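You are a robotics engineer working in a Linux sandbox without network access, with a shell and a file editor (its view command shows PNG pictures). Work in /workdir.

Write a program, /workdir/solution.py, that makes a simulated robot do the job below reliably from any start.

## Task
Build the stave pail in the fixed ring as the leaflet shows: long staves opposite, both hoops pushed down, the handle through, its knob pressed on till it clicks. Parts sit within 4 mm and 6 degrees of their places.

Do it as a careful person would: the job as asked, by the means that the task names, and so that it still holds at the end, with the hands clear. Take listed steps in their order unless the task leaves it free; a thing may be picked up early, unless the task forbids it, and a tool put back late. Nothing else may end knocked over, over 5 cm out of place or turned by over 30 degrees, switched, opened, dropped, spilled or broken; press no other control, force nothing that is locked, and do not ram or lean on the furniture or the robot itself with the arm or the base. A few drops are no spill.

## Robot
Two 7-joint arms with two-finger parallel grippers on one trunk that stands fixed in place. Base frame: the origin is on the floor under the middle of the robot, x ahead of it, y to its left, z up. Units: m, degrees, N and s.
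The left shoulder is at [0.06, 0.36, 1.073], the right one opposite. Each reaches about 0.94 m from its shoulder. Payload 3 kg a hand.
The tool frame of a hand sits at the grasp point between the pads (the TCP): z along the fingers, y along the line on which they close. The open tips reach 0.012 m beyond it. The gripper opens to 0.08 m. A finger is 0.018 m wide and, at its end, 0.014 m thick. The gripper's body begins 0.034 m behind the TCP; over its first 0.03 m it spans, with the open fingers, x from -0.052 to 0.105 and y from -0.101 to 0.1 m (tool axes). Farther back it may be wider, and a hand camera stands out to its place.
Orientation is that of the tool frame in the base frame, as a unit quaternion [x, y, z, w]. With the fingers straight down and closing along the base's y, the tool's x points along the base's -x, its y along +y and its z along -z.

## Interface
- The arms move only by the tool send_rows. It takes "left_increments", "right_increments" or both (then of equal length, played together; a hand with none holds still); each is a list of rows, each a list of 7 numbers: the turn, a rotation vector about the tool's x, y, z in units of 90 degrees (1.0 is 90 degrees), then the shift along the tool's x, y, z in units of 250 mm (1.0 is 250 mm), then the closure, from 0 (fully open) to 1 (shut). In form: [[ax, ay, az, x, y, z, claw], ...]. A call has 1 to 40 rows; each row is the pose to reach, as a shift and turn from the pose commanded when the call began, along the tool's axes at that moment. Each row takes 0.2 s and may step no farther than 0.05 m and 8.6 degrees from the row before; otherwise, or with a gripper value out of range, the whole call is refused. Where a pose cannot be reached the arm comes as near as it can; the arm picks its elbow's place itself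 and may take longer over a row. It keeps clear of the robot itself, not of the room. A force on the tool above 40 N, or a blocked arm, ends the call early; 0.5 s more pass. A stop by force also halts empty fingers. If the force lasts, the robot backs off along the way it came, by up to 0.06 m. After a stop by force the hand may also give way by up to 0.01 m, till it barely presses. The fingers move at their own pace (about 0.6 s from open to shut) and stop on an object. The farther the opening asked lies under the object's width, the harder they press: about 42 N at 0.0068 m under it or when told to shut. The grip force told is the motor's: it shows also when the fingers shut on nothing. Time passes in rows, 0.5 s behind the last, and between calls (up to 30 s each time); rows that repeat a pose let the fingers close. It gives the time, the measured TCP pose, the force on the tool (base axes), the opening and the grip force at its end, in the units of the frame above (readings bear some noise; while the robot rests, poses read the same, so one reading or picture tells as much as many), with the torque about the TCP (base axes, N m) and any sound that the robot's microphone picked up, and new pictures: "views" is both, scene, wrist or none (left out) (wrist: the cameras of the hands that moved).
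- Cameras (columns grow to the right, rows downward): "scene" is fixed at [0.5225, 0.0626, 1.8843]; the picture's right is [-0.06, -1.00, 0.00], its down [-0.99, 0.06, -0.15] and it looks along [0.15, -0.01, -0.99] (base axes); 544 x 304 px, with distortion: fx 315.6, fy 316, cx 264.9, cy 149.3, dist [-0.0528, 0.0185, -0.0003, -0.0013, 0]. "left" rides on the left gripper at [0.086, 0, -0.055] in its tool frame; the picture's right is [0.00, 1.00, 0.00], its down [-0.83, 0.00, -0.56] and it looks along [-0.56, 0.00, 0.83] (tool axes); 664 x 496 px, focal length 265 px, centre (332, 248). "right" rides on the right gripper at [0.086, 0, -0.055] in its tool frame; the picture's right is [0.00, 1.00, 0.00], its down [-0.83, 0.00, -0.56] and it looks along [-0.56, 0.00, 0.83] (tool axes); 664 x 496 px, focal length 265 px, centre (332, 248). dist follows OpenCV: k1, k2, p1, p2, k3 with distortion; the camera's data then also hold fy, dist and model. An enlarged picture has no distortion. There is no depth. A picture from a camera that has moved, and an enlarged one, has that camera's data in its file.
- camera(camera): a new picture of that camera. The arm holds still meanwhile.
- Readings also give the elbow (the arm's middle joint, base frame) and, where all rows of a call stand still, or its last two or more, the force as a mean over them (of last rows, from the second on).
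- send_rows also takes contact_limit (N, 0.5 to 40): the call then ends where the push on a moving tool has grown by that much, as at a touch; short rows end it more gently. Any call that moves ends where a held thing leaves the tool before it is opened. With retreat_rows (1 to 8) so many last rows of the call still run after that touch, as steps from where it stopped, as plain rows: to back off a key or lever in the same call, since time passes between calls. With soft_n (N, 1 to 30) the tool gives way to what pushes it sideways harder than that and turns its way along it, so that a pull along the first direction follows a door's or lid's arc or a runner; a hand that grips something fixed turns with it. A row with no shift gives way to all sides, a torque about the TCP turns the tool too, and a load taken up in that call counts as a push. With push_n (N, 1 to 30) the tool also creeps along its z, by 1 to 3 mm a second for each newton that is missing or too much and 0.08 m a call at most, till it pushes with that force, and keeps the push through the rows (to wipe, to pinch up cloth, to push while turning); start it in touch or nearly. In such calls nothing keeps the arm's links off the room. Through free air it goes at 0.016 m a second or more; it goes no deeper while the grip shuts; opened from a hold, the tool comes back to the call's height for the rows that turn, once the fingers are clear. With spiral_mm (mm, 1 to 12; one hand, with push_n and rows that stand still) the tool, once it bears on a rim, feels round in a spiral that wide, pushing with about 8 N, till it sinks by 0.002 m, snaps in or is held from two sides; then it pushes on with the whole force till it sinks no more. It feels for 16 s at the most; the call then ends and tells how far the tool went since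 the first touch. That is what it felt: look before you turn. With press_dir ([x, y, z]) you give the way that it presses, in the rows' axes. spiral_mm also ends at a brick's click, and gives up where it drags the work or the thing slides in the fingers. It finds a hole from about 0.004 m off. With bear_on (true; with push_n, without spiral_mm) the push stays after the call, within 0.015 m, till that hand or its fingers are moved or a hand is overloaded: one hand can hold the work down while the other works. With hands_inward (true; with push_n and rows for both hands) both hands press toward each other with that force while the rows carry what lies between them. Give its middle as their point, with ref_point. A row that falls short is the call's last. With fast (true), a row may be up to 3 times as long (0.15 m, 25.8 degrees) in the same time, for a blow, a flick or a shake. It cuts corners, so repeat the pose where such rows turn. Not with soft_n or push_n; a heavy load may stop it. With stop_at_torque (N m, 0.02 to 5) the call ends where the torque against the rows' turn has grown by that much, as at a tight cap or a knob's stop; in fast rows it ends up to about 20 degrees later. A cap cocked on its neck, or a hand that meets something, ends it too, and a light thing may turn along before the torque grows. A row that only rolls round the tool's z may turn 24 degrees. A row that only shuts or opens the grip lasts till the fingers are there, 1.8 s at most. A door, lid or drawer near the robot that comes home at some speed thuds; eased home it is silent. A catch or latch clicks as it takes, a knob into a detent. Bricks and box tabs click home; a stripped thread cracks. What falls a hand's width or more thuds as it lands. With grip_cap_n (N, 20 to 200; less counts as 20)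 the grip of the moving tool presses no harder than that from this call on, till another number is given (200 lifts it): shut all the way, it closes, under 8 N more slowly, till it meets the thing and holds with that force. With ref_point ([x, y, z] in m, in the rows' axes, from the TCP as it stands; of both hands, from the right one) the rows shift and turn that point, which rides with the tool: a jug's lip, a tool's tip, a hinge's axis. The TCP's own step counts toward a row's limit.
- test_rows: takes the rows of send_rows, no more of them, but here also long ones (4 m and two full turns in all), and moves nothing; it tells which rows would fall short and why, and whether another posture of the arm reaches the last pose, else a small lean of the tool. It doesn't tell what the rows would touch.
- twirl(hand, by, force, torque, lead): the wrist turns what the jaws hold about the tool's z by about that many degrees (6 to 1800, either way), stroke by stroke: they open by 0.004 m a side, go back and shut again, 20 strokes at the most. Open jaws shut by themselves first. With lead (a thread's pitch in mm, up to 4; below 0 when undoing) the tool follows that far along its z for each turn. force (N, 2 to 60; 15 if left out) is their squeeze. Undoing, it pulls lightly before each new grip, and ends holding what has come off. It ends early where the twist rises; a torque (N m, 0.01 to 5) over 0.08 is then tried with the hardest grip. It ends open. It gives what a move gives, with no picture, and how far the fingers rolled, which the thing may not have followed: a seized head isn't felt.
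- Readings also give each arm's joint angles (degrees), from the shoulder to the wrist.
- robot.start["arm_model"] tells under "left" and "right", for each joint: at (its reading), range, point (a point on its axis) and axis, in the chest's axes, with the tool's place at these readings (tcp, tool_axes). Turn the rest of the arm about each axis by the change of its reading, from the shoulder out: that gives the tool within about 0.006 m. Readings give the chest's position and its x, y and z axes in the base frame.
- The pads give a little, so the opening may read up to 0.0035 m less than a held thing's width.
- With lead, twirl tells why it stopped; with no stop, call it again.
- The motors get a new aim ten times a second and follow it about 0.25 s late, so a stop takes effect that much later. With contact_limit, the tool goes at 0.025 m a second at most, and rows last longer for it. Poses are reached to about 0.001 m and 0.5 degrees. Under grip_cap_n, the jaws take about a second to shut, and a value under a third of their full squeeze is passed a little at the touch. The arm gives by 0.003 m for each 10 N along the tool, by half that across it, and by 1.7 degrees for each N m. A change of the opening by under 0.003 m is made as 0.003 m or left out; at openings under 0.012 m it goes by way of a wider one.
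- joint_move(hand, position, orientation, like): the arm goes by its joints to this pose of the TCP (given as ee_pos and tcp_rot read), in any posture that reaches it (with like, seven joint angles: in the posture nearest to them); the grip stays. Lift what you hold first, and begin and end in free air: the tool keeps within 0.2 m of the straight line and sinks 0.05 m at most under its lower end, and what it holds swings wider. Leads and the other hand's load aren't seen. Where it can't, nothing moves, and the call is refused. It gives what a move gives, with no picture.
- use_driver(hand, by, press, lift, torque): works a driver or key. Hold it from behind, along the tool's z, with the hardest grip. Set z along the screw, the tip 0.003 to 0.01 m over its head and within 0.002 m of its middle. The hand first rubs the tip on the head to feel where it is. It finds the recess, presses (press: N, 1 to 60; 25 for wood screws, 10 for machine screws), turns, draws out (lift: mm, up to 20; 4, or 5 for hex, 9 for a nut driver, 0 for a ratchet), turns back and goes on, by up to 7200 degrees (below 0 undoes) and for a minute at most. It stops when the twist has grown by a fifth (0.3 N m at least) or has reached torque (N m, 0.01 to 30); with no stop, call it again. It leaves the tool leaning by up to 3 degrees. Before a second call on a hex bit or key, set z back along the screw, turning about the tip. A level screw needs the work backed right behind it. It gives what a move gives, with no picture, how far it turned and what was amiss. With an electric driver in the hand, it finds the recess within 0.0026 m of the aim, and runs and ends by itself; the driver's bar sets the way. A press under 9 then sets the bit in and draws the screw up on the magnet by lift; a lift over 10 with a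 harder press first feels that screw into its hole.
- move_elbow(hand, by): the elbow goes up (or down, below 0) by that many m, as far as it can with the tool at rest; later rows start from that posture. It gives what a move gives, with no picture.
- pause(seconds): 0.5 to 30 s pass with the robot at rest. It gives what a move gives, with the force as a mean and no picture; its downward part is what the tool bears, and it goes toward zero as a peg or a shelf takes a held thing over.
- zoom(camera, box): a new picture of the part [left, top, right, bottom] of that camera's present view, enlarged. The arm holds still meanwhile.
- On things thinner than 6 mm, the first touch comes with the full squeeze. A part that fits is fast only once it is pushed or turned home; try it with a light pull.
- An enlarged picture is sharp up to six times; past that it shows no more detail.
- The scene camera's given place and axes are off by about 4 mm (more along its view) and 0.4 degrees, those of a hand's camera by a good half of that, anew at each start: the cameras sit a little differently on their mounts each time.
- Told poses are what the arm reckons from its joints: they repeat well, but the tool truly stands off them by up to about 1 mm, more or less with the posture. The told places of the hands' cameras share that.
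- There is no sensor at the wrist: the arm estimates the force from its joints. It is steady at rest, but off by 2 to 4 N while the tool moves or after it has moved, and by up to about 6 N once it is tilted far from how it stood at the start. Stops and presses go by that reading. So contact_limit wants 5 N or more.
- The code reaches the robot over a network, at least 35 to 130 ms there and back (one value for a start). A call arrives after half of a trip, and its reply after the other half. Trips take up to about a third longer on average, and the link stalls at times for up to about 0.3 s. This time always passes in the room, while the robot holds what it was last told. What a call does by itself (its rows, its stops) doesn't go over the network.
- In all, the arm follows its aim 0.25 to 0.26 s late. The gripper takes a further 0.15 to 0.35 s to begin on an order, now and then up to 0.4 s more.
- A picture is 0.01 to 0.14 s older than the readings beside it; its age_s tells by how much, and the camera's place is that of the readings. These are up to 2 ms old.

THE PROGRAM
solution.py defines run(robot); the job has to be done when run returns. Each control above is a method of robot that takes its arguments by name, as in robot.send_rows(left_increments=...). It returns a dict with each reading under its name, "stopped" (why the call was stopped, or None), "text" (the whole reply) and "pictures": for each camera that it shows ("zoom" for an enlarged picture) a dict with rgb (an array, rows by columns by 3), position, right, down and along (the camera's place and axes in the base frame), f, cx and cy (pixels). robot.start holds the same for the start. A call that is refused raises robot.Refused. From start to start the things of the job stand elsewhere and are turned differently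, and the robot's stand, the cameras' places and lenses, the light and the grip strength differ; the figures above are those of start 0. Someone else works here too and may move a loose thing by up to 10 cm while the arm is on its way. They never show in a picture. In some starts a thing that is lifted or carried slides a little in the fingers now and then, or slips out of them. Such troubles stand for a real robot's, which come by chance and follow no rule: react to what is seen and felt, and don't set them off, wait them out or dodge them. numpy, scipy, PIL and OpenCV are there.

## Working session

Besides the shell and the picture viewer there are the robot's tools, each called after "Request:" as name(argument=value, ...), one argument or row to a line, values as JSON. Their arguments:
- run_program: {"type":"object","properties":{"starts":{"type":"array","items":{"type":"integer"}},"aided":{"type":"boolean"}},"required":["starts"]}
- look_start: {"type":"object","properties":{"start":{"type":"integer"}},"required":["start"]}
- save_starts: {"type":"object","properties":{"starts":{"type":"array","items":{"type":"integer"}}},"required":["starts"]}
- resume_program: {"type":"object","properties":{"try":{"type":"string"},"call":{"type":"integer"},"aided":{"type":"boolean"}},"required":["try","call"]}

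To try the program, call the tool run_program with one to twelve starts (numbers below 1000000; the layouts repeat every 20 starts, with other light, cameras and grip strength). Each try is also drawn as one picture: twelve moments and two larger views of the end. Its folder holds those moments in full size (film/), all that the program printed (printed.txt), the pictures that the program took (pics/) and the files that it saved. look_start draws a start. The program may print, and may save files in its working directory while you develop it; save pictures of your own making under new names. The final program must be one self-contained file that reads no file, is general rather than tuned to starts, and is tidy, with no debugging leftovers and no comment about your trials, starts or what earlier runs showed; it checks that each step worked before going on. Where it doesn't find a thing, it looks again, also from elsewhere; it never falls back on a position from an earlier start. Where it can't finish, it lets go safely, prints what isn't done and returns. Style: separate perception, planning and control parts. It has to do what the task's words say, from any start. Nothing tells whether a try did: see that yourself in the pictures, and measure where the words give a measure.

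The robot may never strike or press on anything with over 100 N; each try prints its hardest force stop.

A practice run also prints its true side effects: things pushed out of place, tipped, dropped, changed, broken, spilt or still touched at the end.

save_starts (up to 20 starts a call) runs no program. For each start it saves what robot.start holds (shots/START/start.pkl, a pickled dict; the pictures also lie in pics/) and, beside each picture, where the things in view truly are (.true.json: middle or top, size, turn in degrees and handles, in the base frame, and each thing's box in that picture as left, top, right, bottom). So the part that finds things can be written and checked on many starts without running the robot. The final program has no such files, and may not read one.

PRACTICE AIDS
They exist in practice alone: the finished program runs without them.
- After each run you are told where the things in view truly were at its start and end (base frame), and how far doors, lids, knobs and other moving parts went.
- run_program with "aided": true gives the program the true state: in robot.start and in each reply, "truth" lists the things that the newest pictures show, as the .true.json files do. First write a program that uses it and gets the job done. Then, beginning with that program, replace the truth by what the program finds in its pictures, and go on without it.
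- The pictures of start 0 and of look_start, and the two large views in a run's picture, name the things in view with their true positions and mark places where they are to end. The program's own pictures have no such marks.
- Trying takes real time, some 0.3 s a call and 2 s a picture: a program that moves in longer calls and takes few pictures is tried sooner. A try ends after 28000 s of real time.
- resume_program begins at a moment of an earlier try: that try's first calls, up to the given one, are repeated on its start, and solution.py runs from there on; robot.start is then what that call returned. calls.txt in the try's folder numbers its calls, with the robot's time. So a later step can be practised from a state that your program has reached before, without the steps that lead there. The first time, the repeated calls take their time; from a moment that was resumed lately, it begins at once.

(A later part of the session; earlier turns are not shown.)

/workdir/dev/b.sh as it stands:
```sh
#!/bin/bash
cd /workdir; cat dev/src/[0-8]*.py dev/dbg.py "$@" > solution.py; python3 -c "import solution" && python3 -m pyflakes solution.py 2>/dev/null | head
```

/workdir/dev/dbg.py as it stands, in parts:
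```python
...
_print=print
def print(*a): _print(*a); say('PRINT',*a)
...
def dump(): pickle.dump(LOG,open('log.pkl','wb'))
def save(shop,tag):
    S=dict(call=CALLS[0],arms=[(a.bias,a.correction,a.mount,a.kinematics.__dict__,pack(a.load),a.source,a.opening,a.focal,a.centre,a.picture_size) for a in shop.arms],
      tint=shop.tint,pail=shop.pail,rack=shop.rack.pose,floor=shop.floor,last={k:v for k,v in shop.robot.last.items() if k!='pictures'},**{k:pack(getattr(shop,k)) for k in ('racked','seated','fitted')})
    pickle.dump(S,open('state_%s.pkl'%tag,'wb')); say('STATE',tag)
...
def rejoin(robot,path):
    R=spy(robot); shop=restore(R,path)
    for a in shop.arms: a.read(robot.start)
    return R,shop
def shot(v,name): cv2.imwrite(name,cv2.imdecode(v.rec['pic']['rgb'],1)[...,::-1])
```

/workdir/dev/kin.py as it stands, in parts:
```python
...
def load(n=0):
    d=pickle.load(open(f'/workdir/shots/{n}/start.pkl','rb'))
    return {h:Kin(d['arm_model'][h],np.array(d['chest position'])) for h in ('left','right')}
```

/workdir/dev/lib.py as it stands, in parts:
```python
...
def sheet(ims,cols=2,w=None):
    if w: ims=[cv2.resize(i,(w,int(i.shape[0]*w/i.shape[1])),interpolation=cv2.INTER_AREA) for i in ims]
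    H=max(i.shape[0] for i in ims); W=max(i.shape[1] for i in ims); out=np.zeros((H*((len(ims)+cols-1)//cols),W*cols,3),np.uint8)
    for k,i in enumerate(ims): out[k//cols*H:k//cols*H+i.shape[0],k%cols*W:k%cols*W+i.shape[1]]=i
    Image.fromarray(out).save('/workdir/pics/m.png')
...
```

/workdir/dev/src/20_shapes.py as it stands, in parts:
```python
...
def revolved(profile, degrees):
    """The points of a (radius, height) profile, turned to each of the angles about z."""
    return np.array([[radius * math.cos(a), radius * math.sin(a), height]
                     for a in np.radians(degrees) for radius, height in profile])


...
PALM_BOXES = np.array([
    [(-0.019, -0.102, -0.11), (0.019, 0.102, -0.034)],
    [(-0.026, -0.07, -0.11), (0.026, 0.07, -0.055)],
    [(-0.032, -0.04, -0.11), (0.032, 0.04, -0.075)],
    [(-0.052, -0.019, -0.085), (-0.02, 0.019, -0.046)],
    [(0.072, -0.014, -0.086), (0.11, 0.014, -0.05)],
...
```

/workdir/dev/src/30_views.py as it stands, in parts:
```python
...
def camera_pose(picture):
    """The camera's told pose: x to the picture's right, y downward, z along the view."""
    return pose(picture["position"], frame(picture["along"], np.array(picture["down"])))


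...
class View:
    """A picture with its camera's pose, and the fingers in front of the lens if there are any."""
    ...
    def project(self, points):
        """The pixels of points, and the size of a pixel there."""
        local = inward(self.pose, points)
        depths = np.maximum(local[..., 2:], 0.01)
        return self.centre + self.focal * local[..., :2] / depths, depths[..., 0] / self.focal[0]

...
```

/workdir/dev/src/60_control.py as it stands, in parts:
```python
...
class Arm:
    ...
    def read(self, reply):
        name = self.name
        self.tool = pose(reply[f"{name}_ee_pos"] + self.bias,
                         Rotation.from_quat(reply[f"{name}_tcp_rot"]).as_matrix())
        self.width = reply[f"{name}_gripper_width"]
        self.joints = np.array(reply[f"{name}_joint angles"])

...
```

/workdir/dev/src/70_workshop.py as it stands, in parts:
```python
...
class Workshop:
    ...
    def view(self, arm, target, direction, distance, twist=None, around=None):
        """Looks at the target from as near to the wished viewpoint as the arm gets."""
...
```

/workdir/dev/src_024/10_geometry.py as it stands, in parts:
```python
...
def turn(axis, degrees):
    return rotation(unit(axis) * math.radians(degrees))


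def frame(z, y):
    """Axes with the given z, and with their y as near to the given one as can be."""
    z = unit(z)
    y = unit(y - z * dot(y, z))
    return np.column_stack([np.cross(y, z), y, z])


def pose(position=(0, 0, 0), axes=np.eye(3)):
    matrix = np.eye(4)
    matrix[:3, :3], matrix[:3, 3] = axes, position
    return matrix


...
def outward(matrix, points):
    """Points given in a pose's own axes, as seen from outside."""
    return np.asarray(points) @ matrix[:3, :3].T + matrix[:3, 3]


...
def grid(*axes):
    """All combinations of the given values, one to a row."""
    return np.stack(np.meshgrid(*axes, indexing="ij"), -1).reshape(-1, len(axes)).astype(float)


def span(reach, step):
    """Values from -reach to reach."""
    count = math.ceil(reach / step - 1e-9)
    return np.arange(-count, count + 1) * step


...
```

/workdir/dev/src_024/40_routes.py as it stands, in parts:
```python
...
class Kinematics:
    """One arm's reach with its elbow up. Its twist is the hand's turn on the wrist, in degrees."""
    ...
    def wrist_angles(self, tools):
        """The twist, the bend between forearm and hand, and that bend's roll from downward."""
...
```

```bash
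cd /workdir; cat dev/src/30_views* dev/src/31_finding*; cat dev/lib.py
```

```text
# ======================================================================================
# Perception: laying shapes over the edges in pictures
# ======================================================================================

def camera_pose(picture):
    """The camera's told pose: x to the picture's right, y downward, z along the view."""
    return pose(picture["position"], frame(picture["along"], np.array(picture["down"])))


def sampled(image, pixels):
    """The image's channels at (column, row) places of shape (n, m, 2); zero outside it."""
    pixels = np.asarray(pixels, np.float32)
    return np.concatenate([cv2.remap(image, part, None, cv2.INTER_LINEAR)
                           for part in np.array_split(pixels, len(pixels) // 30000 + 1)])


class View:
    """A picture with its camera's pose, and the fingers in front of the lens if there are any."""

    def __init__(self, picture, camera, fingers=None):
        rgb = np.ascontiguousarray(picture["rgb"], np.uint8)
        self.focal = np.array([picture["f"], picture.get("fy", picture["f"])])
        self.centre = np.array([picture["cx"], picture["cy"]]) - 0.5
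        if np.any(picture.get("dist", 0)):
            matrix = np.vstack([np.column_stack([np.diag(self.focal), self.centre]), Z])
            rgb = cv2.undistort(rgb, matrix, np.array(picture["dist"]))
        self.size = np.array(rgb.shape[1::-1])
        self.pose, self.fingers = camera, fingers
        self.lab = cv2.cvtColor(rgb.astype(np.float32) / 255, cv2.COLOR_RGB2Lab)
        smooth = cv2.GaussianBlur(self.lab, (0, 0), 1.0)
        self.slopes = [cv2.Sobel(smooth, -1, dx, 1 - dx, scale=1 / 8) for dx in (1, 0)]
        self._grains = {}

    def project(self, points):
        """The pixels of points, and the size of a pixel there."""
        local = inward(self.pose, points)
        depths = np.maximum(local[..., 2:], 0.01)
        return self.centre + self.focal * local[..., :2] / depths, depths[..., 0] / self.focal[0]

    def shows(self, points, others=()):
        """Which points lie in the picture with nothing in front of them."""
        pixels = self.project(points)[0]
        seen = np.all((pixels > 3) & (pixels < self.size - 4), axis=1)
        blockers = [(body, -2e-4) for body in others]
        if self.fingers:
            seen &= (inward(self.pose, points) @ [0, 1, -0.8]) < 0
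            blockers.append((self.fingers, 0.001))
        eye = self.pose[:3, 3]
        for body, growth in blockers:
            ahead = body.middle - eye
            near = seen & (np.linalg.norm(np.cross(unit(points - eye), ahead), axis=1)
                           < body.shape.radius + 0.004)
            if near.any():
                seen[near] = ~body.shape.hides(inward(body.pose, eye),
                                               inward(body.pose, points[near]), growth)
        return seen

    def edges_of(self, body, others=()):
        """The indices of the body's edge samples that should show here."""
        shape = body.shape
        rays = unit(inward(body.pose, self.pose[:3, 3]) - shape.points)
        facing = dot(shape.normals, rays[:, None]) > 0
        showing = (facing[:, 0] != facing[:, 1]) | (shape.sharp & facing.all(axis=1))
        indices = np.flatnonzero(showing & (np.abs(dot(rays, shape.tangents)) < 0.97))
        return indices[self.shows(outward(body.pose, shape.points[indices]), [body, *others])]

    def normals_of(self, body, indices):
        """The pixels of edge samples, the directions across the edges, and the pixel size."""
        points = outward(body.pose, body.shape.points[indices])
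        pixels, scales = self.project(points)
        ahead = self.project(points + 1e-4 * body.shape.tangents[indices] @ body.pose[:3, :3].T)[0]
        return pixels, unit(ahead - pixels)[:, ::-1] * [1, -1], scales

    def tint(self):
        """The colours with their brightness taken out."""
        return cv2.GaussianBlur(self.lab[..., 1:] / (self.lab[..., :1] + 16), (0, 0), 0.7)

    def foreground(self, table_tint):
        """From 0 where the picture has the table's colour to 1 where it has another."""
        along = self.tint() @ unit(table_tint).astype(np.float32) / np.linalg.norm(table_tint)
        return np.clip(0.6 - along, 0, 1).astype(np.float32)

    def grain(self, blur):
        """How clearly the edges run one way, as a vector at twice their angle."""
        level = round(math.log2(blur) * 2)
        if level not in self._grains:
            across, down = self.slopes
            xx, yy, xy = dot(across, across), dot(down, down), dot(across, down)
            grain = np.dstack([xx - yy, 2 * xy]) / (xx + yy + 2.5 ** 2)[..., None]
            self._grains[level] = cv2.GaussianBlur(grain, (0, 0), 2 ** (level / 2))
        return self._grains[level]

    def match(self, body, others, reach):
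        """For the body's showing edge samples, the picture's likeliest edge within reach."""
        indices = self.edges_of(body, others)
        if not len(indices):
            return Matches(self, *(np.zeros(s) for s in ((0, 3), (0, 2), (0, 2), 0, 0, 0)))
        pixels, normals, scales = self.normals_of(body, indices)
        reaches = np.maximum(reach / scales, 1.5)[:, None]
        offsets = span(reaches.max() + 1, 0.5)
        places = pixels[:, None] + offsets[:, None] * normals[:, None]
        across, down = (sampled(slope, places) for slope in self.slopes)
        nx, ny = normals.T[..., None, None]
        strengths = (np.linalg.norm(across * nx + down * ny, axis=2)
                     - 0.7 * np.linalg.norm(down * nx - across * ny, axis=2))
        before, middle, after = strengths[:, :-2], strengths[:, 1:-1], strengths[:, 2:]
        offsets = offsets[1:-1]
        peaks = (middle >= before) & (middle > after) & (middle > 0.5) & (np.abs(offsets) <= reaches)
        merits = peaks * np.sqrt(np.maximum(middle, 0)) * np.exp(-(offsets / reaches) ** 2)
        best = np.arange(len(indices)), merits.argmax(axis=1)
        bend = np.minimum(before[best] - 2 * middle[best] + after[best], -1e-6)
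        found = offsets[best[1]] + np.clip(0.25 * (before[best] - after[best]) / bend, -0.25, 0.25)
        weights = peaks[best] * middle[best] ** 2 / (middle[best] ** 2 + 1.5 ** 2)
        return Matches(self, body.shape.points[indices], pixels + found[:, None] * normals,
                       normals, scales, weights, body.shape.votes[indices])


@dataclass
class Matches:
    """Points of a shape, with the edges in a view that they should lie on."""
    view: View
    points: np.ndarray
    pixels: np.ndarray
    normals: np.ndarray
    scales: np.ndarray
    weights: np.ndarray
    votes: np.ndarray

    def misses(self, body_pose):
        """How far the points lie beside their edges, in metres, with the shape at that pose."""
        pixels = self.view.project(outward(body_pose, self.points))[0]
        return dot(pixels - self.pixels, self.normals) * self.scales


def search(views, body, shifts, step, others=(), samples=90):
    """How well the edges in the views bear the body out, for each shift of it: -1 to 1."""
    total, count = np.zeros(len(shifts)), 0
    centred = Body(body.shape, shifted(body.pose, shifts.mean(axis=0)))
    for view in views:
        indices = view.edges_of(centred, others)
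        indices = indices[::len(indices) // samples + 1]
        if len(indices) < 8:
            continue
        _, normals, scales = view.normals_of(centred, indices)
        doubled = np.column_stack([normals[:, 0] ** 2 - normals[:, 1] ** 2, 2 * normals.prod(axis=1)])
        grain = view.grain(max(0.4 * step / scales.mean(), 0.5))
        points = outward(body.pose, body.shape.points[indices])
        votes = body.shape.votes[indices] / body.shape.votes.mean()
        total += dot(sampled(grain, view.project(points + shifts[:, None])[0]), doubled) @ votes
        count += votes.sum()
    return total / max(count, 0.3 * samples)


def align(pairs_at, slack, others, reach):
    """The parameters that lay bodies best over their views.

    pairs_at(parameters) lists (view, body) pairs. The parameters are expected to be zero,
    give or take their slack.
    """
    slack = np.asarray(slack, float)
    free = np.diag(slack)[:, slack > 0]
    state = np.zeros(free.shape[1])
    for width in np.maximum(reach * np.array([1, 1, 0.6, 0.4, 0.25, 0.15]), 0.0007):
        matches = [view.match(body, others, width) for view, body in pairs_at(free @ state)]
        weights = np.concatenate([m.weights * m.votes for m in matches])
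        noise = np.maximum(np.concatenate([m.scales for m in matches]) * 0.6, 0.3 * width)

        def misses(trial):
            return np.concatenate([m.misses(body.pose) for m, (_, body)
                                   in zip(matches, pairs_at(free @ trial))]) / noise

        errors = misses(state)
        slopes = np.array([misses(state + 0.01 * d) - errors for d in np.eye(len(state))]) / 0.01
        step = np.zeros(len(state))
        for _ in range(4):
            trust = 0.6 * weights / (1 + (errors + step @ slopes) ** 2)
            step = -np.linalg.solve((slopes * trust) @ slopes.T + np.eye(len(state)),
                                    slopes @ (trust * errors) + state)
        state += step
    return free @ state


def fit(views, body, slack, others=(), pivot=None, reach=0.003):
    """The body where the views show it. The slack is in its own axes, in metres and degrees."""
    pivot = body.shape.middle if pivot is None else pivot

    def moved(change):
        return Body(body.shape, twisted(body.pose, change, pivot))

    return moved(align(lambda change: [(view, moved(change)) for view in views],
                       np.r_[slack[:3], np.radians(slack[3:])], others, reach))


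def support(views, body, others=()):
    """The share of the body's showing edges that the views bear out."""
    matches = [view.match(body, others, 0.0007) for view in views]
    return sum(m.weights @ m.votes for m in matches) / max(sum(m.votes.sum() for m in matches), 20)


# ======================================================================================
# Perception: finding the parts
# ======================================================================================

WORK_AREA = np.array([(0.5, -0.5), (1.1, 0.7)])
TABLE_HEIGHTS = np.arange(0.64, 0.86, 0.015)
MAP_CELL = 0.002
LEAST_SUPPORT, GOOD_SUPPORT = 0.35, 0.75


def work_area_points(height):
    low, high = WORK_AREA
    xs, ys = (np.arange(a, b, MAP_CELL) for a, b in zip(low, high))
    return grid(xs, ys, [height]).reshape(len(xs), len(ys), 3)


def measure_table_tint(view):
    """The colour that most of the work area has."""
    points = work_area_points(TABLE_HEIGHTS.mean())[::8, ::8].reshape(-1, 3)
    tints = sampled(view.tint(), view.project(points[view.shows(points)])[0][None])[0]
    neighbours = (np.linalg.norm(tints[:, None] - tints[::10], axis=2) < 0.08).sum(axis=0)
    return np.median(tints[np.linalg.norm(tints - tints[::10][neighbours.argmax()], axis=1) < 0.15], axis=0)


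def footprints(view, table_tint, variants, count=3, known=()):
    """The places where one of the variants would cover the table as the view shows it covered.

    The variants are bodies with their middles over the origin. The best comes first, and what
    lies in or behind known bodies is left out.
    """
    foreground, maps, found = view.foreground(table_tint), {}, []
    for body in variants:
        height = round(body.middle[2], 3)
        if height not in maps:
            points = work_area_points(height)
            maps[height] = points, sampled(foreground - 0.3, view.project(points)[0])
        points, cover = maps[height]
        steps = span(body.shape.radius + 0.014, MAP_CELL)
        distances = body.distance(grid(steps, steps, [height])).reshape(len(steps), -1)
        inside, around = distances < 0.0008, (distances > 0.004) & (distances < 0.012)
        scores = cv2.filter2D(cover, -1, (inside / inside.sum() - around / around.sum()).astype(np.float32),
                              borderType=cv2.BORDER_CONSTANT)
        peaks = (scores == cv2.dilate(scores, np.ones((11, 11)))) & (scores > 0.12)
        found += [(score, Body(body.shape, shifted(body.pose, point * [1, 1, 0])))
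                  for score, point in zip(scores[peaks], points[peaks])]
    best = []
    for _, body in sorted(found, key=lambda item: -item[0]):
        if (all(np.linalg.norm((body.middle - other.middle)[:2]) > 0.03 for other in best)
                and view.shows(body.middle[None], known)[0]):
            best.append(body)
            if len(best) == count:
                break
    return best


def centred(shape, axes, height, over=(0, 0)):
    """The shape, so turned, with its middle at that height over a place."""
    return Body(shape, pose(np.r_[over[:2], height] - axes @ shape.middle, axes))


def best_fit(views, variants, shifts, step, slack, others=(), pivot=None, tries=2):
    """The best supported body among the shifted variants, fitted, and its support."""
    rough = []
    for body in variants:
        scores = search(views, body, shifts, step, others)
        rough.append((scores.max(), Body(body.shape, shifted(body.pose, shifts[scores.argmax()]))))
    fitted = [fit(views, body, slack, others, pivot, reach=1.2 * step)
              for _, body in sorted(rough, key=lambda item: -item[0])[:tries]]
    return max(((body, support(views, body, others)) for body in fitted), key=lambda item: item[1])


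def level_shifts(reach, step):
    return grid(span(reach, step), span(reach, step), [0])


def upright_pail(matrix):
    """The pail's frame, turned by whole staves so that its x points most nearly ahead."""
    return pose(matrix[:3, 3], turn(Z, wrapped(azimuth(matrix[:3, 0]), period=STAVE_SPAN)))


def find_pail(view, table_tint):
    """The pail's frame from one wide view, or None."""
    discs = [centred(RING_DISC, np.eye(3), height - RING_FOOT) for height in TABLE_HEIGHTS]
    for disc in footprints(view, table_tint, discs):
        ray = unit(disc.middle - view.pose[:3, 3])
        shifts = (level_shifts(0.009, 0.003)[:, None] + span(0.04, 0.008)[:, None] * ray).reshape(-1, 3)
        turned = [Body(BOTTOM, disc.pose @ pose(axes=turn(Z, yaw))) for yaw in np.arange(0, STAVE_SPAN, 4)]
        bottom, _ = best_fit([view], turned, shifts, 0.003, [0.01, 0.01, 0.02, 0, 0, 3], tries=4)
        ring = Body(RING, bottom.pose)
        if support([view], bottom, [ring]) > 0.5 and support([view], ring, [bottom]) > 0.35:
            return upright_pail(bottom.pose)
    return None


def calibrate(views, pail):
    """The pail's frame and the camera's correction, from views of the bottom from all round."""
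    def pairs_at(change):
        correction, frame_now = twisted(np.eye(4), change[6:12]), twisted(pail, change[:6])
        return [(view, Body(BOTTOM, view.pose @ inverse(view.pose @ correction) @ shifted(frame_now, own)))
                for view, own in zip(views, change[12:].reshape(-1, 3))]

    slack = ([0.008] * 3 + [0, 0, 0.04] + [0.002, 0.002, 0.004] + [0.005] * 3 + [0.0004] * 3 * len(views))
    change = align(pairs_at, slack, [Body(RING, pail)], 0.008)
    if np.median([support([view], body, [Body(RING, body.pose)]) for view, body in pairs_at(change)]) < 0.6:
        raise Trouble("the views of the bottom do not agree")
    return twisted(pail, change[:6]), twisted(np.eye(4), change[6:12])


def find_rack(view, table_tint, table_height):
    """The rack from one wide view, or None."""
    boxes = [centred(RACK, turn(Z, yaw), table_height + RACK_HEIGHT / 2) for yaw in range(-45, 45, 5)]
    return next(iter(footprints(view, table_tint, boxes, count=1)), None)


def find_racked_staves(views, rack):
    """The ten staves, which all face one way, as views from above show them."""
    tiles = level_shifts(0.12, 0.06) + rack.pose[:3, 3] * [1, 1, 0]
    shifts = level_shifts(0.03, 0.002)
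    places = (tiles[:, None] + shifts).reshape(-1, 3)

    def peaks(shape, yaw, count, others):
        stave = centred(shape, turn(Z, yaw), rack.pose[2, 3] + RACK_FLOOR + shape.middle[2])
        all_but_the_tops = Body(RACK, shifted(rack.pose, (2 * shape.middle[2] - 0.07) * Z))
        scores = np.concatenate([search(views, stave, tile + shifts, 0.002, [all_but_the_tops, *others], 60)
                                 for tile in tiles])
        found, total = list(others), 0.0
        while len(found) < len(others) + count:
            for other in found:
                scores[np.linalg.norm((places - other.middle)[:, :2], axis=1) < 0.04] = -1
            found.append(Body(shape, shifted(stave.pose, places[scores.argmax()])))
            total += scores.max()
        return total, yaw, found

    _, yaw, shorts = max((peaks(SHORT_STAVE, azimuth(rack.pose[:3, 0]) + way, STAVE_COUNT - 2, [])
                          for way in (0, 90, 180, 270)), key=lambda option: option[0])
    staves = peaks(LONG_STAVE, yaw, 2, shorts)[2]
    for stave in staves:
        others = [rack, *all_but(staves, stave)]
        stave.pose = fit(views, stave, [0.003, 0.003, 0.0003, 0, 0, 2], others).pose
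        if support(views, stave, others) < LEAST_SUPPORT:
            raise Trouble("the staves in the rack cannot all be made out")
    return staves


def leaning(place, lean, sway=0.0, shift=(0, 0, 0)):
    """A stave's pose, leaning outward and swaying sideways about its foot by so many degrees."""
    return twisted(place, np.r_[shift, np.radians([sway, lean, 0])], FOOT)


def stance(stave, place):
    """The stave's lean and sway in degrees, and the shift of its foot, as against a place."""
    relative = inverse(place) @ stave.pose
    up = relative[:3, 2]
    return (math.degrees(math.atan2(up[0], up[2])), math.degrees(math.atan2(-up[1], up[2])),
            outward(relative, FOOT) - FOOT)


def slid_to(stave, seen):
    """The upright stave's pose, moved along its row in the rack to where it was seen."""
    return shifted(stave.pose, stance(seen, stave.pose)[2][1] * stave.pose[:3, 1])


def refind_racked(views, shape, place, others, reach):
    """A stave within reach of its place in the rack, where it may slide and lean; or None."""
    variants = [Body(shape, leaning(place, lean)) for lean in np.arange(-14, 12, 1.0)]
    shifts = span(reach, 0.002)[:, None] * place[:3, 1]
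    stave, share = best_fit(views, variants, shifts, 0.002, [0.0007, 0.003, 0.0005, 0.3, 2, 2], others, FOOT)
    return stave if share > LEAST_SUPPORT else None


def refind_seated(views, stave, place, others):
    """A stave at its place in the ring, even if it leans or stands high; or None."""
    variants = [Body(stave.shape, leaning(place, lean, sway))
                for lean in np.arange(-18, 18.1, 1.0) for sway in (-2, 0, 2)]
    shifts = grid([0], span(0.004, 0.002), [0, 0.004, 0.008, 0.012, 0.016]) @ place[:3, :3].T
    slack = [0.001, 0.002, 0.001, 0.7, 2, 1.5]
    expected = fit(views, stave, slack, others, FOOT)
    share = support(views, expected, others)
    if share < GOOD_SUPPORT:
        other, other_share = best_fit(views, variants, shifts, 0.002, slack, others, FOOT, 4)
        if other_share > share + 0.05:
            expected, share = other, other_share
    return expected if share > LEAST_SUPPORT else None


def refind_held(views, tool, load, others):
    """The held body's pose in the tool frame, after it may have slid between the pads; or None."""
    def slid(change):
        return Body(load.shape, twisted(tool, change) @ load.pose)

    def refined(start):
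        slack = np.r_[0.002, 0.0005, 0.003, np.radians([1, 2, 1.5])]
        body = slid(start + align(lambda change: [(view, slid(start + change)) for view in views],
                                  slack, others, 0.003))
        return support(views, body, others), body

    shifts = grid(span(0.008, 0.002), span(0.002, 0.001), span(0.012, 0.002))
    rough = []
    for swing in np.radians(span(12, 1.5)):
        scores = search(views, slid(np.r_[0, 0, 0, 0, swing, 0]), shifts @ tool[:3, :3].T, 0.002, others)
        rough.append((scores.max(), np.r_[shifts[scores.argmax()], 0, swing, 0]))
    share, body = refined(np.zeros(6))
    for _, start in sorted(rough, key=lambda item: -item[0])[:3]:
        other_share, other_body = refined(start)
        if other_share > share + 0.04:
            share, body = other_share, other_body
    return Body(load.shape, inverse(tool) @ body.pose) if share > LEAST_SUPPORT else None


def resting_poses(shape, table_height):
    """The ways in which a loose part may rest on the table, each with its middle over the origin."""
    def on_its_side(step, heights):
        return [centred(shape, frame(way, np.cross(way, Z)), table_height + height)
                for way in (turn(Z, yaw) @ X for yaw in range(0, 360, step)) for height in heights]

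    if shape is HANDLE:
        return on_its_side(5, (0.009, REST_HEIGHT))
    upright = [centred(shape, np.eye(3), table_height + shape.middle[2])]
    return upright + on_its_side(20, (HEAD_RADIUS,)) if shape is KNOB else upright


def refind_resting(views, variants, near, reach, others):
    """The variant that rests within reach of a place, fitted; or None."""
    rough = []
    for variant in variants:
        body = centred(variant.shape, variant.pose[:3, :3], variant.middle[2], near)
        shifts = level_shifts(reach, 0.002)
        scores = search(views, body, shifts, 0.003, others)
        rough.append((scores.max(), Body(body.shape, shifted(body.pose, shifts[scores.argmax()]))))
    fitted = []
    for _, body in sorted(rough, key=lambda item: -item[0])[:5]:
        upward = np.abs(body.pose[2, :3])
        slack = np.r_[0.003 - 0.002 * upward, 1.0 + 5.0 * upward] * [1, 1, 1, 1, 1, 0]
        body = fit(views, body, slack, others, reach=0.004)
        fitted.append((support(views, body, others), body))
    share, body = max(fitted, key=lambda item: item[0])
    return body if share > LEAST_SUPPORT + 0.1 else None


def clutter(view, table_tint):
    """A function that tells how much of the table is covered at the given points, from 0 to 1."""
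    foreground = view.foreground(table_tint)
    return lambda points: sampled(foreground, view.project(points)[0][None]).mean()


def refind_hoop(views, shape, pail, others):
    """A hoop round the pail, even if it has stuck on its way down; or None."""
    seat = hoop_seat(shape, pail)
    tilts = [np.eye(3)] + [turn(turn(Z, yaw) @ X, tilt) for tilt in (3, 6, 10) for yaw in range(0, 360, 30)]
    variants = [Body(shape, seat @ pose(axes=tilt)) for tilt in tilts]
    shifts = grid([0], [0], np.arange(0, LONG_HEIGHT - shape.ledge, 0.002))
    slack = [0.0015, 0.0015, 0.002, 2, 2, 0]
    seated = fit(views, Body(shape, seat), slack, others)
    share = support(views, seated, others)
    hoop, other_share = best_fit(views, variants, shifts, 0.002, slack, others, tries=4)
    if other_share < share + 0.08:
        hoop, other_share = seated, share
    return hoop if other_share > LEAST_SUPPORT else None


def register(view, landmarks, others):
    """Shifts the view's camera so that it sees the landmarks where they are known to stand.

    Returns that shift.
    """
    def pairs_at(shift):
        return [(view, Body(body.shape, shifted(body.pose, shift))) for body in landmarks]

    shift = align(pairs_at, [0.001] * 3, others, 0.004)
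    view.pose = shifted(view.pose, -shift)
    return shift


import glob,pickle,sys,time,json
exec(''.join(open(f).read() for f in sorted(glob.glob('/workdir/dev/src/[0-9]*.py'))))
from PIL import Image
np.set_printoptions(precision=2,suppress=True,linewidth=200)
def data(n): return pickle.load(open(sorted(glob.glob(f'/workdir/runs/*_start{n}/data.pkl'))[-1],'rb'))
def mkview(d,corr=np.eye(4)):
    if d['pic']['rgb'].ndim<3: d['pic']['rgb']=cv2.imdecode(d['pic']['rgb'],1)
    corr=d['cam'] if 'cam' in d else camera_pose(d['pic'])@corr
    v=View(d['pic'],corr,Body(finger_shape(d['width']),d['tool']) if 'tool' in d else None); v.rgb=d['pic']['rgb']; return v
def draw(v,bodies,others=(),k=1):
    im=cv2.cvtColor(v.lab,cv2.COLOR_Lab2RGB); im=cv2.resize((im*255).astype(np.uint8),None,fx=k,fy=k,interpolation=cv2.INTER_CUBIC)
    for b in bodies:
        i=v.edges_of(b,[o for o in [*bodies,*others] if o is not b])
        if len(i):
            for p in (v.normals_of(b,i)[0]+.5)*k-.5: cv2.circle(im,(int(p[0]*16),int(p[1]*16)),10,(255,0,255),-1,cv2.LINE_AA,4)
    return im
def sheet(ims,cols=2,w=None):
    if w: ims=[cv2.resize(i,(w,int(i.shape[0]*w/i.shape[1])),interpolation=cv2.INTER_AREA) for i in ims]
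    H=max(i.shape[0] for i in ims); W=max(i.shape[1] for i in ims); out=np.zeros((H*((len(ims)+cols-1)//cols),W*cols,3),np.uint8)
    for k,i in enumerate(ims): out[k//cols*H:k//cols*H+i.shape[0],k%cols*W:k%cols*W+i.shape[1]]=i
    Image.fromarray(out).save('/workdir/pics/m.png')
PAIL=pose([.81,.1,.755])
def rackb(x,y): return Body(LONG_STAVE if x>.8 else SHORT_STAVE,pose([x+(0.0706 if x>.8 else 0.0728),y,0.748],turn(Z,180)))
def calibrated(D):
    out={}
    for arm in('left','right'):
        P,C=calibrate([mkview(d) for d in D['views'] if d['tag']=='cal' and d['arm']==arm],PAIL); out[arm]=(PAIL[:3,3]-P[:3,3],C)
    def mk(d):
        b,C=out[d['arm']]; v=mkview(d,C); v.pose[:3,3]+=b; return v
    return mk
```

View /workdir/runs/044_start1/film.png

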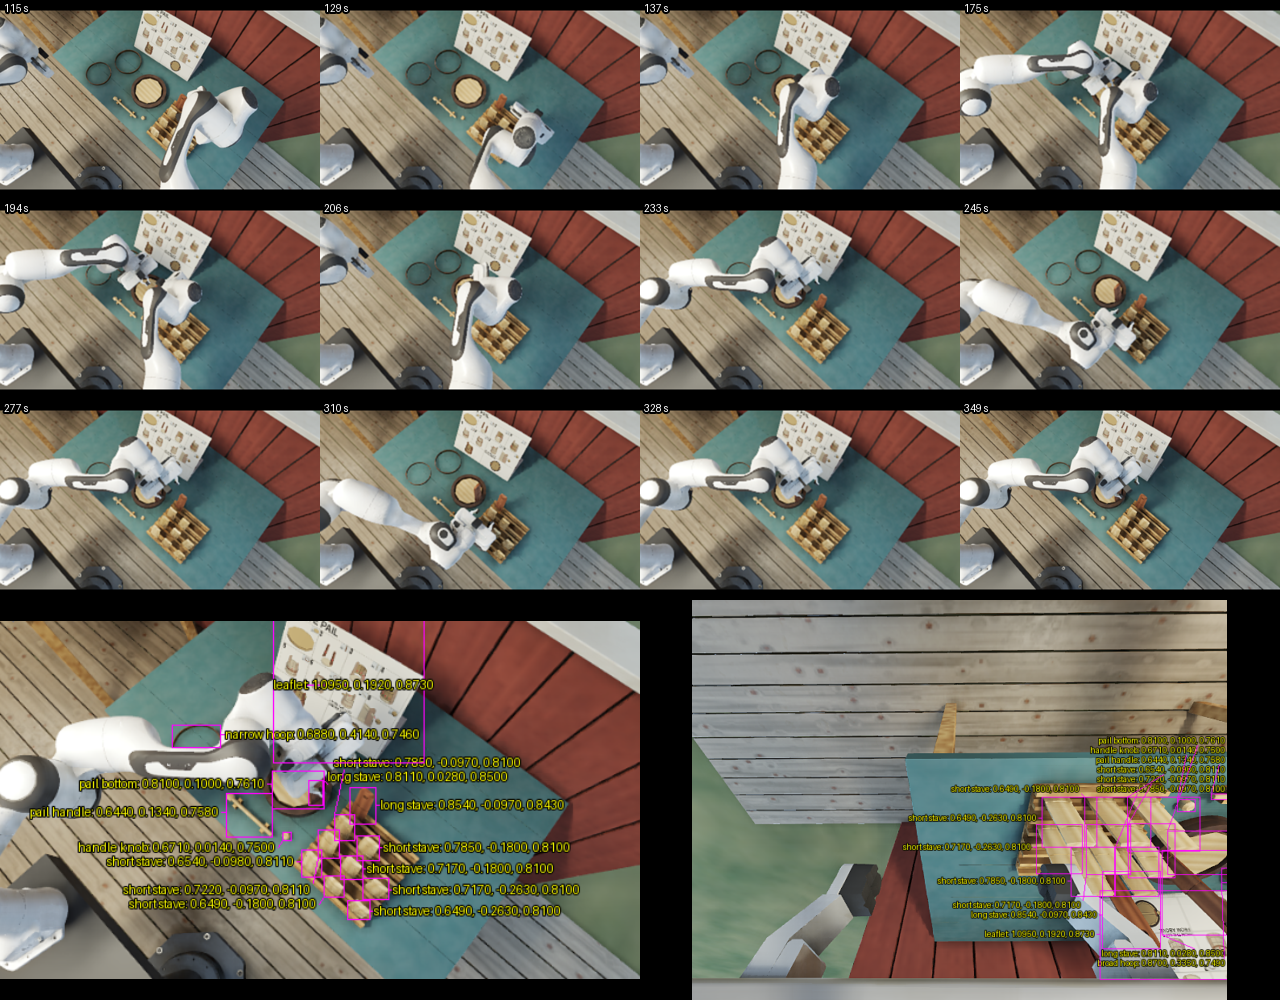

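```bash
cd /workdir; sed -n 140,152p runs/044_start1/calls.txt | cut -c1-200; cat > dev/m3.py <<'E'
def run(robot):
    R,shop=rejoin(robot,'/workdir/runs/028_start1/state_0.pkl')
    shop.keep_out=outward(shop.pail,grid(span(.1,.01),span(.1,.01),[.19]))
    L=shop.left
    _print(L.joints,L.tool[:3,3]*1e3,L.tool[:3,:3]*100)
    recs=[]
    for k,(d,r) in enumerate((((0,-1,.1),.3),((-.7,-1,.1),.32),((0,-1,1),.3))):
        v=shop.view(shop.right,np.array([.68,-.09,.93]),np.array(d),r,0); shot(v,'v%d.png'%k); recs.append(v.rec)
    pickle.dump(dict(recs=recs,joints=L.joints,tool=L.tool,width=L.width),open('w.pkl','wb'))
E
dev/b.sh dev/m3.py
```

```text
140 214.0 s send_rows
141 215.0 s send_rows
142 215.9 s send_rows
143 220.2 s send_rows
144 221.2 s send_rows
145 222.1 s send_rows
146 223.1 s send_rows
147 223.2 s zoom
148 226.1 s send_rows
149 227.2 s send_rows
150 228.4 s send_rows
151 232.9 s send_rows
152 233.8 s send_rows
```

Request:
resume_program(
  try="044_start1",
  call=148,
)

```text
start 1: the program crashed; ended at 248 s after 11 calls; force stops 1, the hardest at 48 N; side effects: pail stave6 is still touched; picture: runs/045_start1/film.png
truly, at the start (base frame, m): long stave middle [0.854, -0.263, 0.843], turned -180.0 degrees; short stave middle [0.785, -0.18, 0.81], turned -180.0 degrees; short stave middle [0.785, -0.097, 0.81], turned -180.0 degrees; short stave middle [0.717, -0.263, 0.81], turned -180.0 degrees; short stave middle [0.717, -0.18, 0.81], turned -180.0 degrees; long stave middle [0.854, -0.097, 0.843], turned -180.0 degrees; short stave middle [0.717, -0.097, 0.81], turned -180.0 degrees; short stave middle [0.649, -0.263, 0.81], turned -180.0 degrees; short stave middle [0.649, -0.18, 0.81], turned -180.0 degrees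; short stave middle [0.649, -0.097, 0.81], turned -180.0 degrees; broad hoop middle [0.87, 0.335, 0.749], turned -90.0 degrees; narrow hoop middle [0.688, 0.414, 0.746], turned -86.0 degrees; pail handle middle [0.644, 0.134, 0.758], turned 0.0 degrees; handle knob middle [0.671, 0.014, 0.75], turned -19.0 degrees; pail bottom middle [0.81, 0.1, 0.761], turned -90.0 degrees
truly, at the end (base frame, m): long stave middle [0.811, 0.028, 0.85], turned -90.0 degrees; short stave middle [0.785, -0.18, 0.81], turned -180.0 degrees; short stave middle [0.785, -0.097, 0.81], turned -180.0 degrees; short stave middle [0.717, -0.263, 0.81], turned -180.0 degrees; short stave middle [0.717, -0.18, 0.81], turned -180.0 degrees; long stave middle [0.854, -0.097, 0.843], turned -180.0 degrees; short stave middle [0.722, -0.097, 0.811], turned -180.0 degrees; short stave middle [0.649, -0.263, 0.81], turned -180.0 degrees; short stave middle [0.649, -0.18, 0.81], turned -180.0 degrees; short stave middle [0.654, -0.097, 0.811], turned -180.0 degrees; broad hoop middle [0.87, 0.335, 0.749], turned -90.0 degrees; narrow hoop middle [0.688, 0.414, 0.746], turned -86.0 degrees; pail handle middle [0.644, 0.134, 0.758], turned 0.0 degrees; handle knob middle [0.671, 0.014, 0.75], turned -19.0 degrees; pail bottom middle [0.81, 0.1, 0.761], turned -90.0 degrees; leaflet middle [1.095, 0.192, 0.873], turned -84.0 degrees
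[   8.2   69.1   47.7   63.8 -128.8   48.5  101.3] [ 809.7 -104.6  928.4] [[-39.2   3.3  91.9]
 [  2.7  99.9  -2.5]
 [-92.    1.5 -39.2]]
Traceback (most recent call last):
  File "solution.py", line 2373, in run
    v=shop.view(shop.right,np.array([.68,-.09,.93]),np.array(d),r,0); shot(v,'v%d.png'%k); recs.append(v.rec)
  File "solution.py", line 1607, in view
    self.travel(arm, self.router(arm).viewpoint(arm.mount, target, direction, distance, twist))
    ~~~~~~~~~~~^^^^^^^^^^^^^^^^^^^^^^^^^^^^^^^^^^^^^^^^^^^^^^^^^^^^^^^^^^^^^^^^^^^^^^^^^^^^^^^^
  File "solution.py", line 1570, in travel
    arm.follow(self.router(arm).route(arm.tool, arm.twist, goal))
               ~~~~~~~~~~~~~~~~~~~~~~^^^^^^^^^^^^^^^^^^^^^^^^^^^
  File "solution.py", line 1008, in route
    corners = [ends[0], *self._corners(*ends), ends[1]]
                         ~~~~~~~~~~~~~^^^^^^^
  File "solution.py", line 1003, in _corners
    raise Trouble("there is no free way for the hand")
<run_path>.Trouble: there is no free way for the hand
```

```bash
cd /workdir; ls runs/045_start1; python3 - <<'E'
from PIL import Image
import glob
f=sorted(glob.glob('runs/045_start1/v*.png')); print(f)
ims=[Image.open(x) for x in f]+[Image.open(sorted(glob.glob('runs/045_start1/film/*'))[-1])]
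W=sum(i.width for i in ims); H=max(i.height for i in ims); o=Image.new('RGB',(W,H)); x=0
for i in ims: o.paste(i,(x,0)); x+=i.width
o.save('pics/m.png'); print(o.size)
E
```

```text
calls.txt
dbg.txt
film
film.png
pics
printed.txt
solution.py
v0.png
v1.png
['runs/045_start1/v0.png', 'runs/045_start1/v1.png']
(1968, 496)
```

View /workdir/pics/m.png

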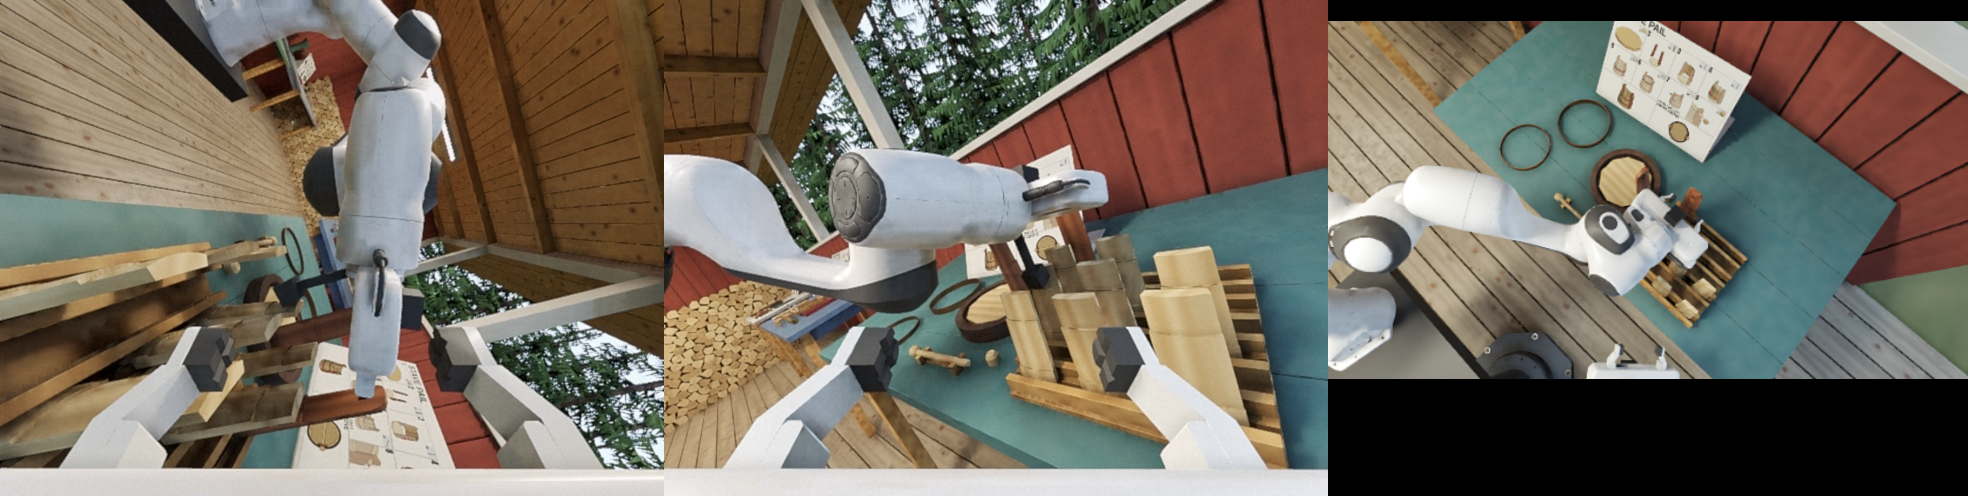

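```bash
cd /workdir; ls runs/045_start1/pics | tail; ls shots | head -3; cat > dev/t1.py <<'E'
exec(open('/workdir/dev/lib.py').read())
S=pickle.load(open('shots/1/start.pkl','rb'))
m=S['arm_model']['left']; chest=pose(S['chest position'],np.array(S['chest axes']).T)
P=outward(chest,m['point']); A=np.array(m['axis'])@chest[:3,:3].T
q=np.array([8.2,69.1,47.7,63.8,-128.8,48.5,101.3]); T=np.eye(4); pts=[];axs=[]
for k in range(7):
    p=outward(T,P[k]); a=T[:3,:3]@A[k]; pts.append(p); axs.append(a)
    R=turn(a,q[k]-m['at'][k]); T=pose(p-R@p,R)@T
print(np.array(pts)); print(np.array(axs)); print(m['range'])
K=Kinematics(m,chest); tool=T@K.first_tool; print(tool, K.behind,K.aside,K.wrist_angles(tool))
ims=[]
for f in sorted(glob.glob('runs/045_start1/pics/*right.json'))[-2:]:
    d=json.load(open(f)); im=np.array(Image.open(f[:-4]+'png').convert('RGB'))
    if 'along' not in d: print(d.keys())
    d['rgb']=im; v=View(d,camera_pose(d)); im=cv2.resize(im,None,fx=1.4,fy=1.4)
    F=pose(pts[5],frame(axs[5],tool[:3,2]))
    for h,r,c in((-.125,.035,(255,0,0)),(-.1,.052,(255,0,0)),(-.055,.05,(255,128,0)),(0.055,.05,(0,0,255)),(.1,.052,(0,255,0)),(.125,.035,(0,255,0))):
        for p in v.project(outward(F,revolved([(r,h)],np.arange(0,360,10))))[0]*1.4: cv2.circle(im,tuple(int(x) for x in p),1,c,-1)
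    for p in v.project(outward(tool,np.concatenate([grid(*b.T) for b in PALM_BOXES])))[0]*1.4: cv2.circle(im,tuple(int(x) for x in p),2,(255,0,255),-1)
    ims.append(im)
sheet(ims)
E
rm -f pics/m.png; python3 dev/t1.py
```

```text
185_right.json
185_right.png
192_right.json
192_right.png
0
1
10
[[ 0.06  0.36  1.07]
 [ 0.06  0.36  1.07]
 [ 0.35  0.32  1.19]
 [ 0.36  0.25  1.13]
 [ 0.63 -0.01  1.03]
 [ 0.63 -0.01  1.03]
 [ 0.72 -0.1   0.97]]
[[ 0.    0.   -1.  ]
 [ 0.14  0.99  0.  ]
 [-0.92  0.13 -0.36]
 [ 0.36  0.63 -0.69]
 [-0.53  0.75  0.41]
 [ 0.38 -0.22  0.9 ]
 [-0.92  0.02  0.39]]
[[-164.0, 164.0], [-99.0, 99.0], [-164.0, 164.0], [6.0, 174.0], [-164.0, 164.0], [-33.0, 179.0], [-209.0, 119.0]]
[[-0.39  0.03  0.92  0.81]
 [ 0.03  1.   -0.02 -0.1 ]
 [-0.92  0.02 -0.39  0.93]
 [ 0.    0.    0.    1.  ]] 0.20699999999999985 0.0879801113888815 (np.float64(99.67183723324851), np.float64(29.617476854889), np.float64(101.55812195086172))
```

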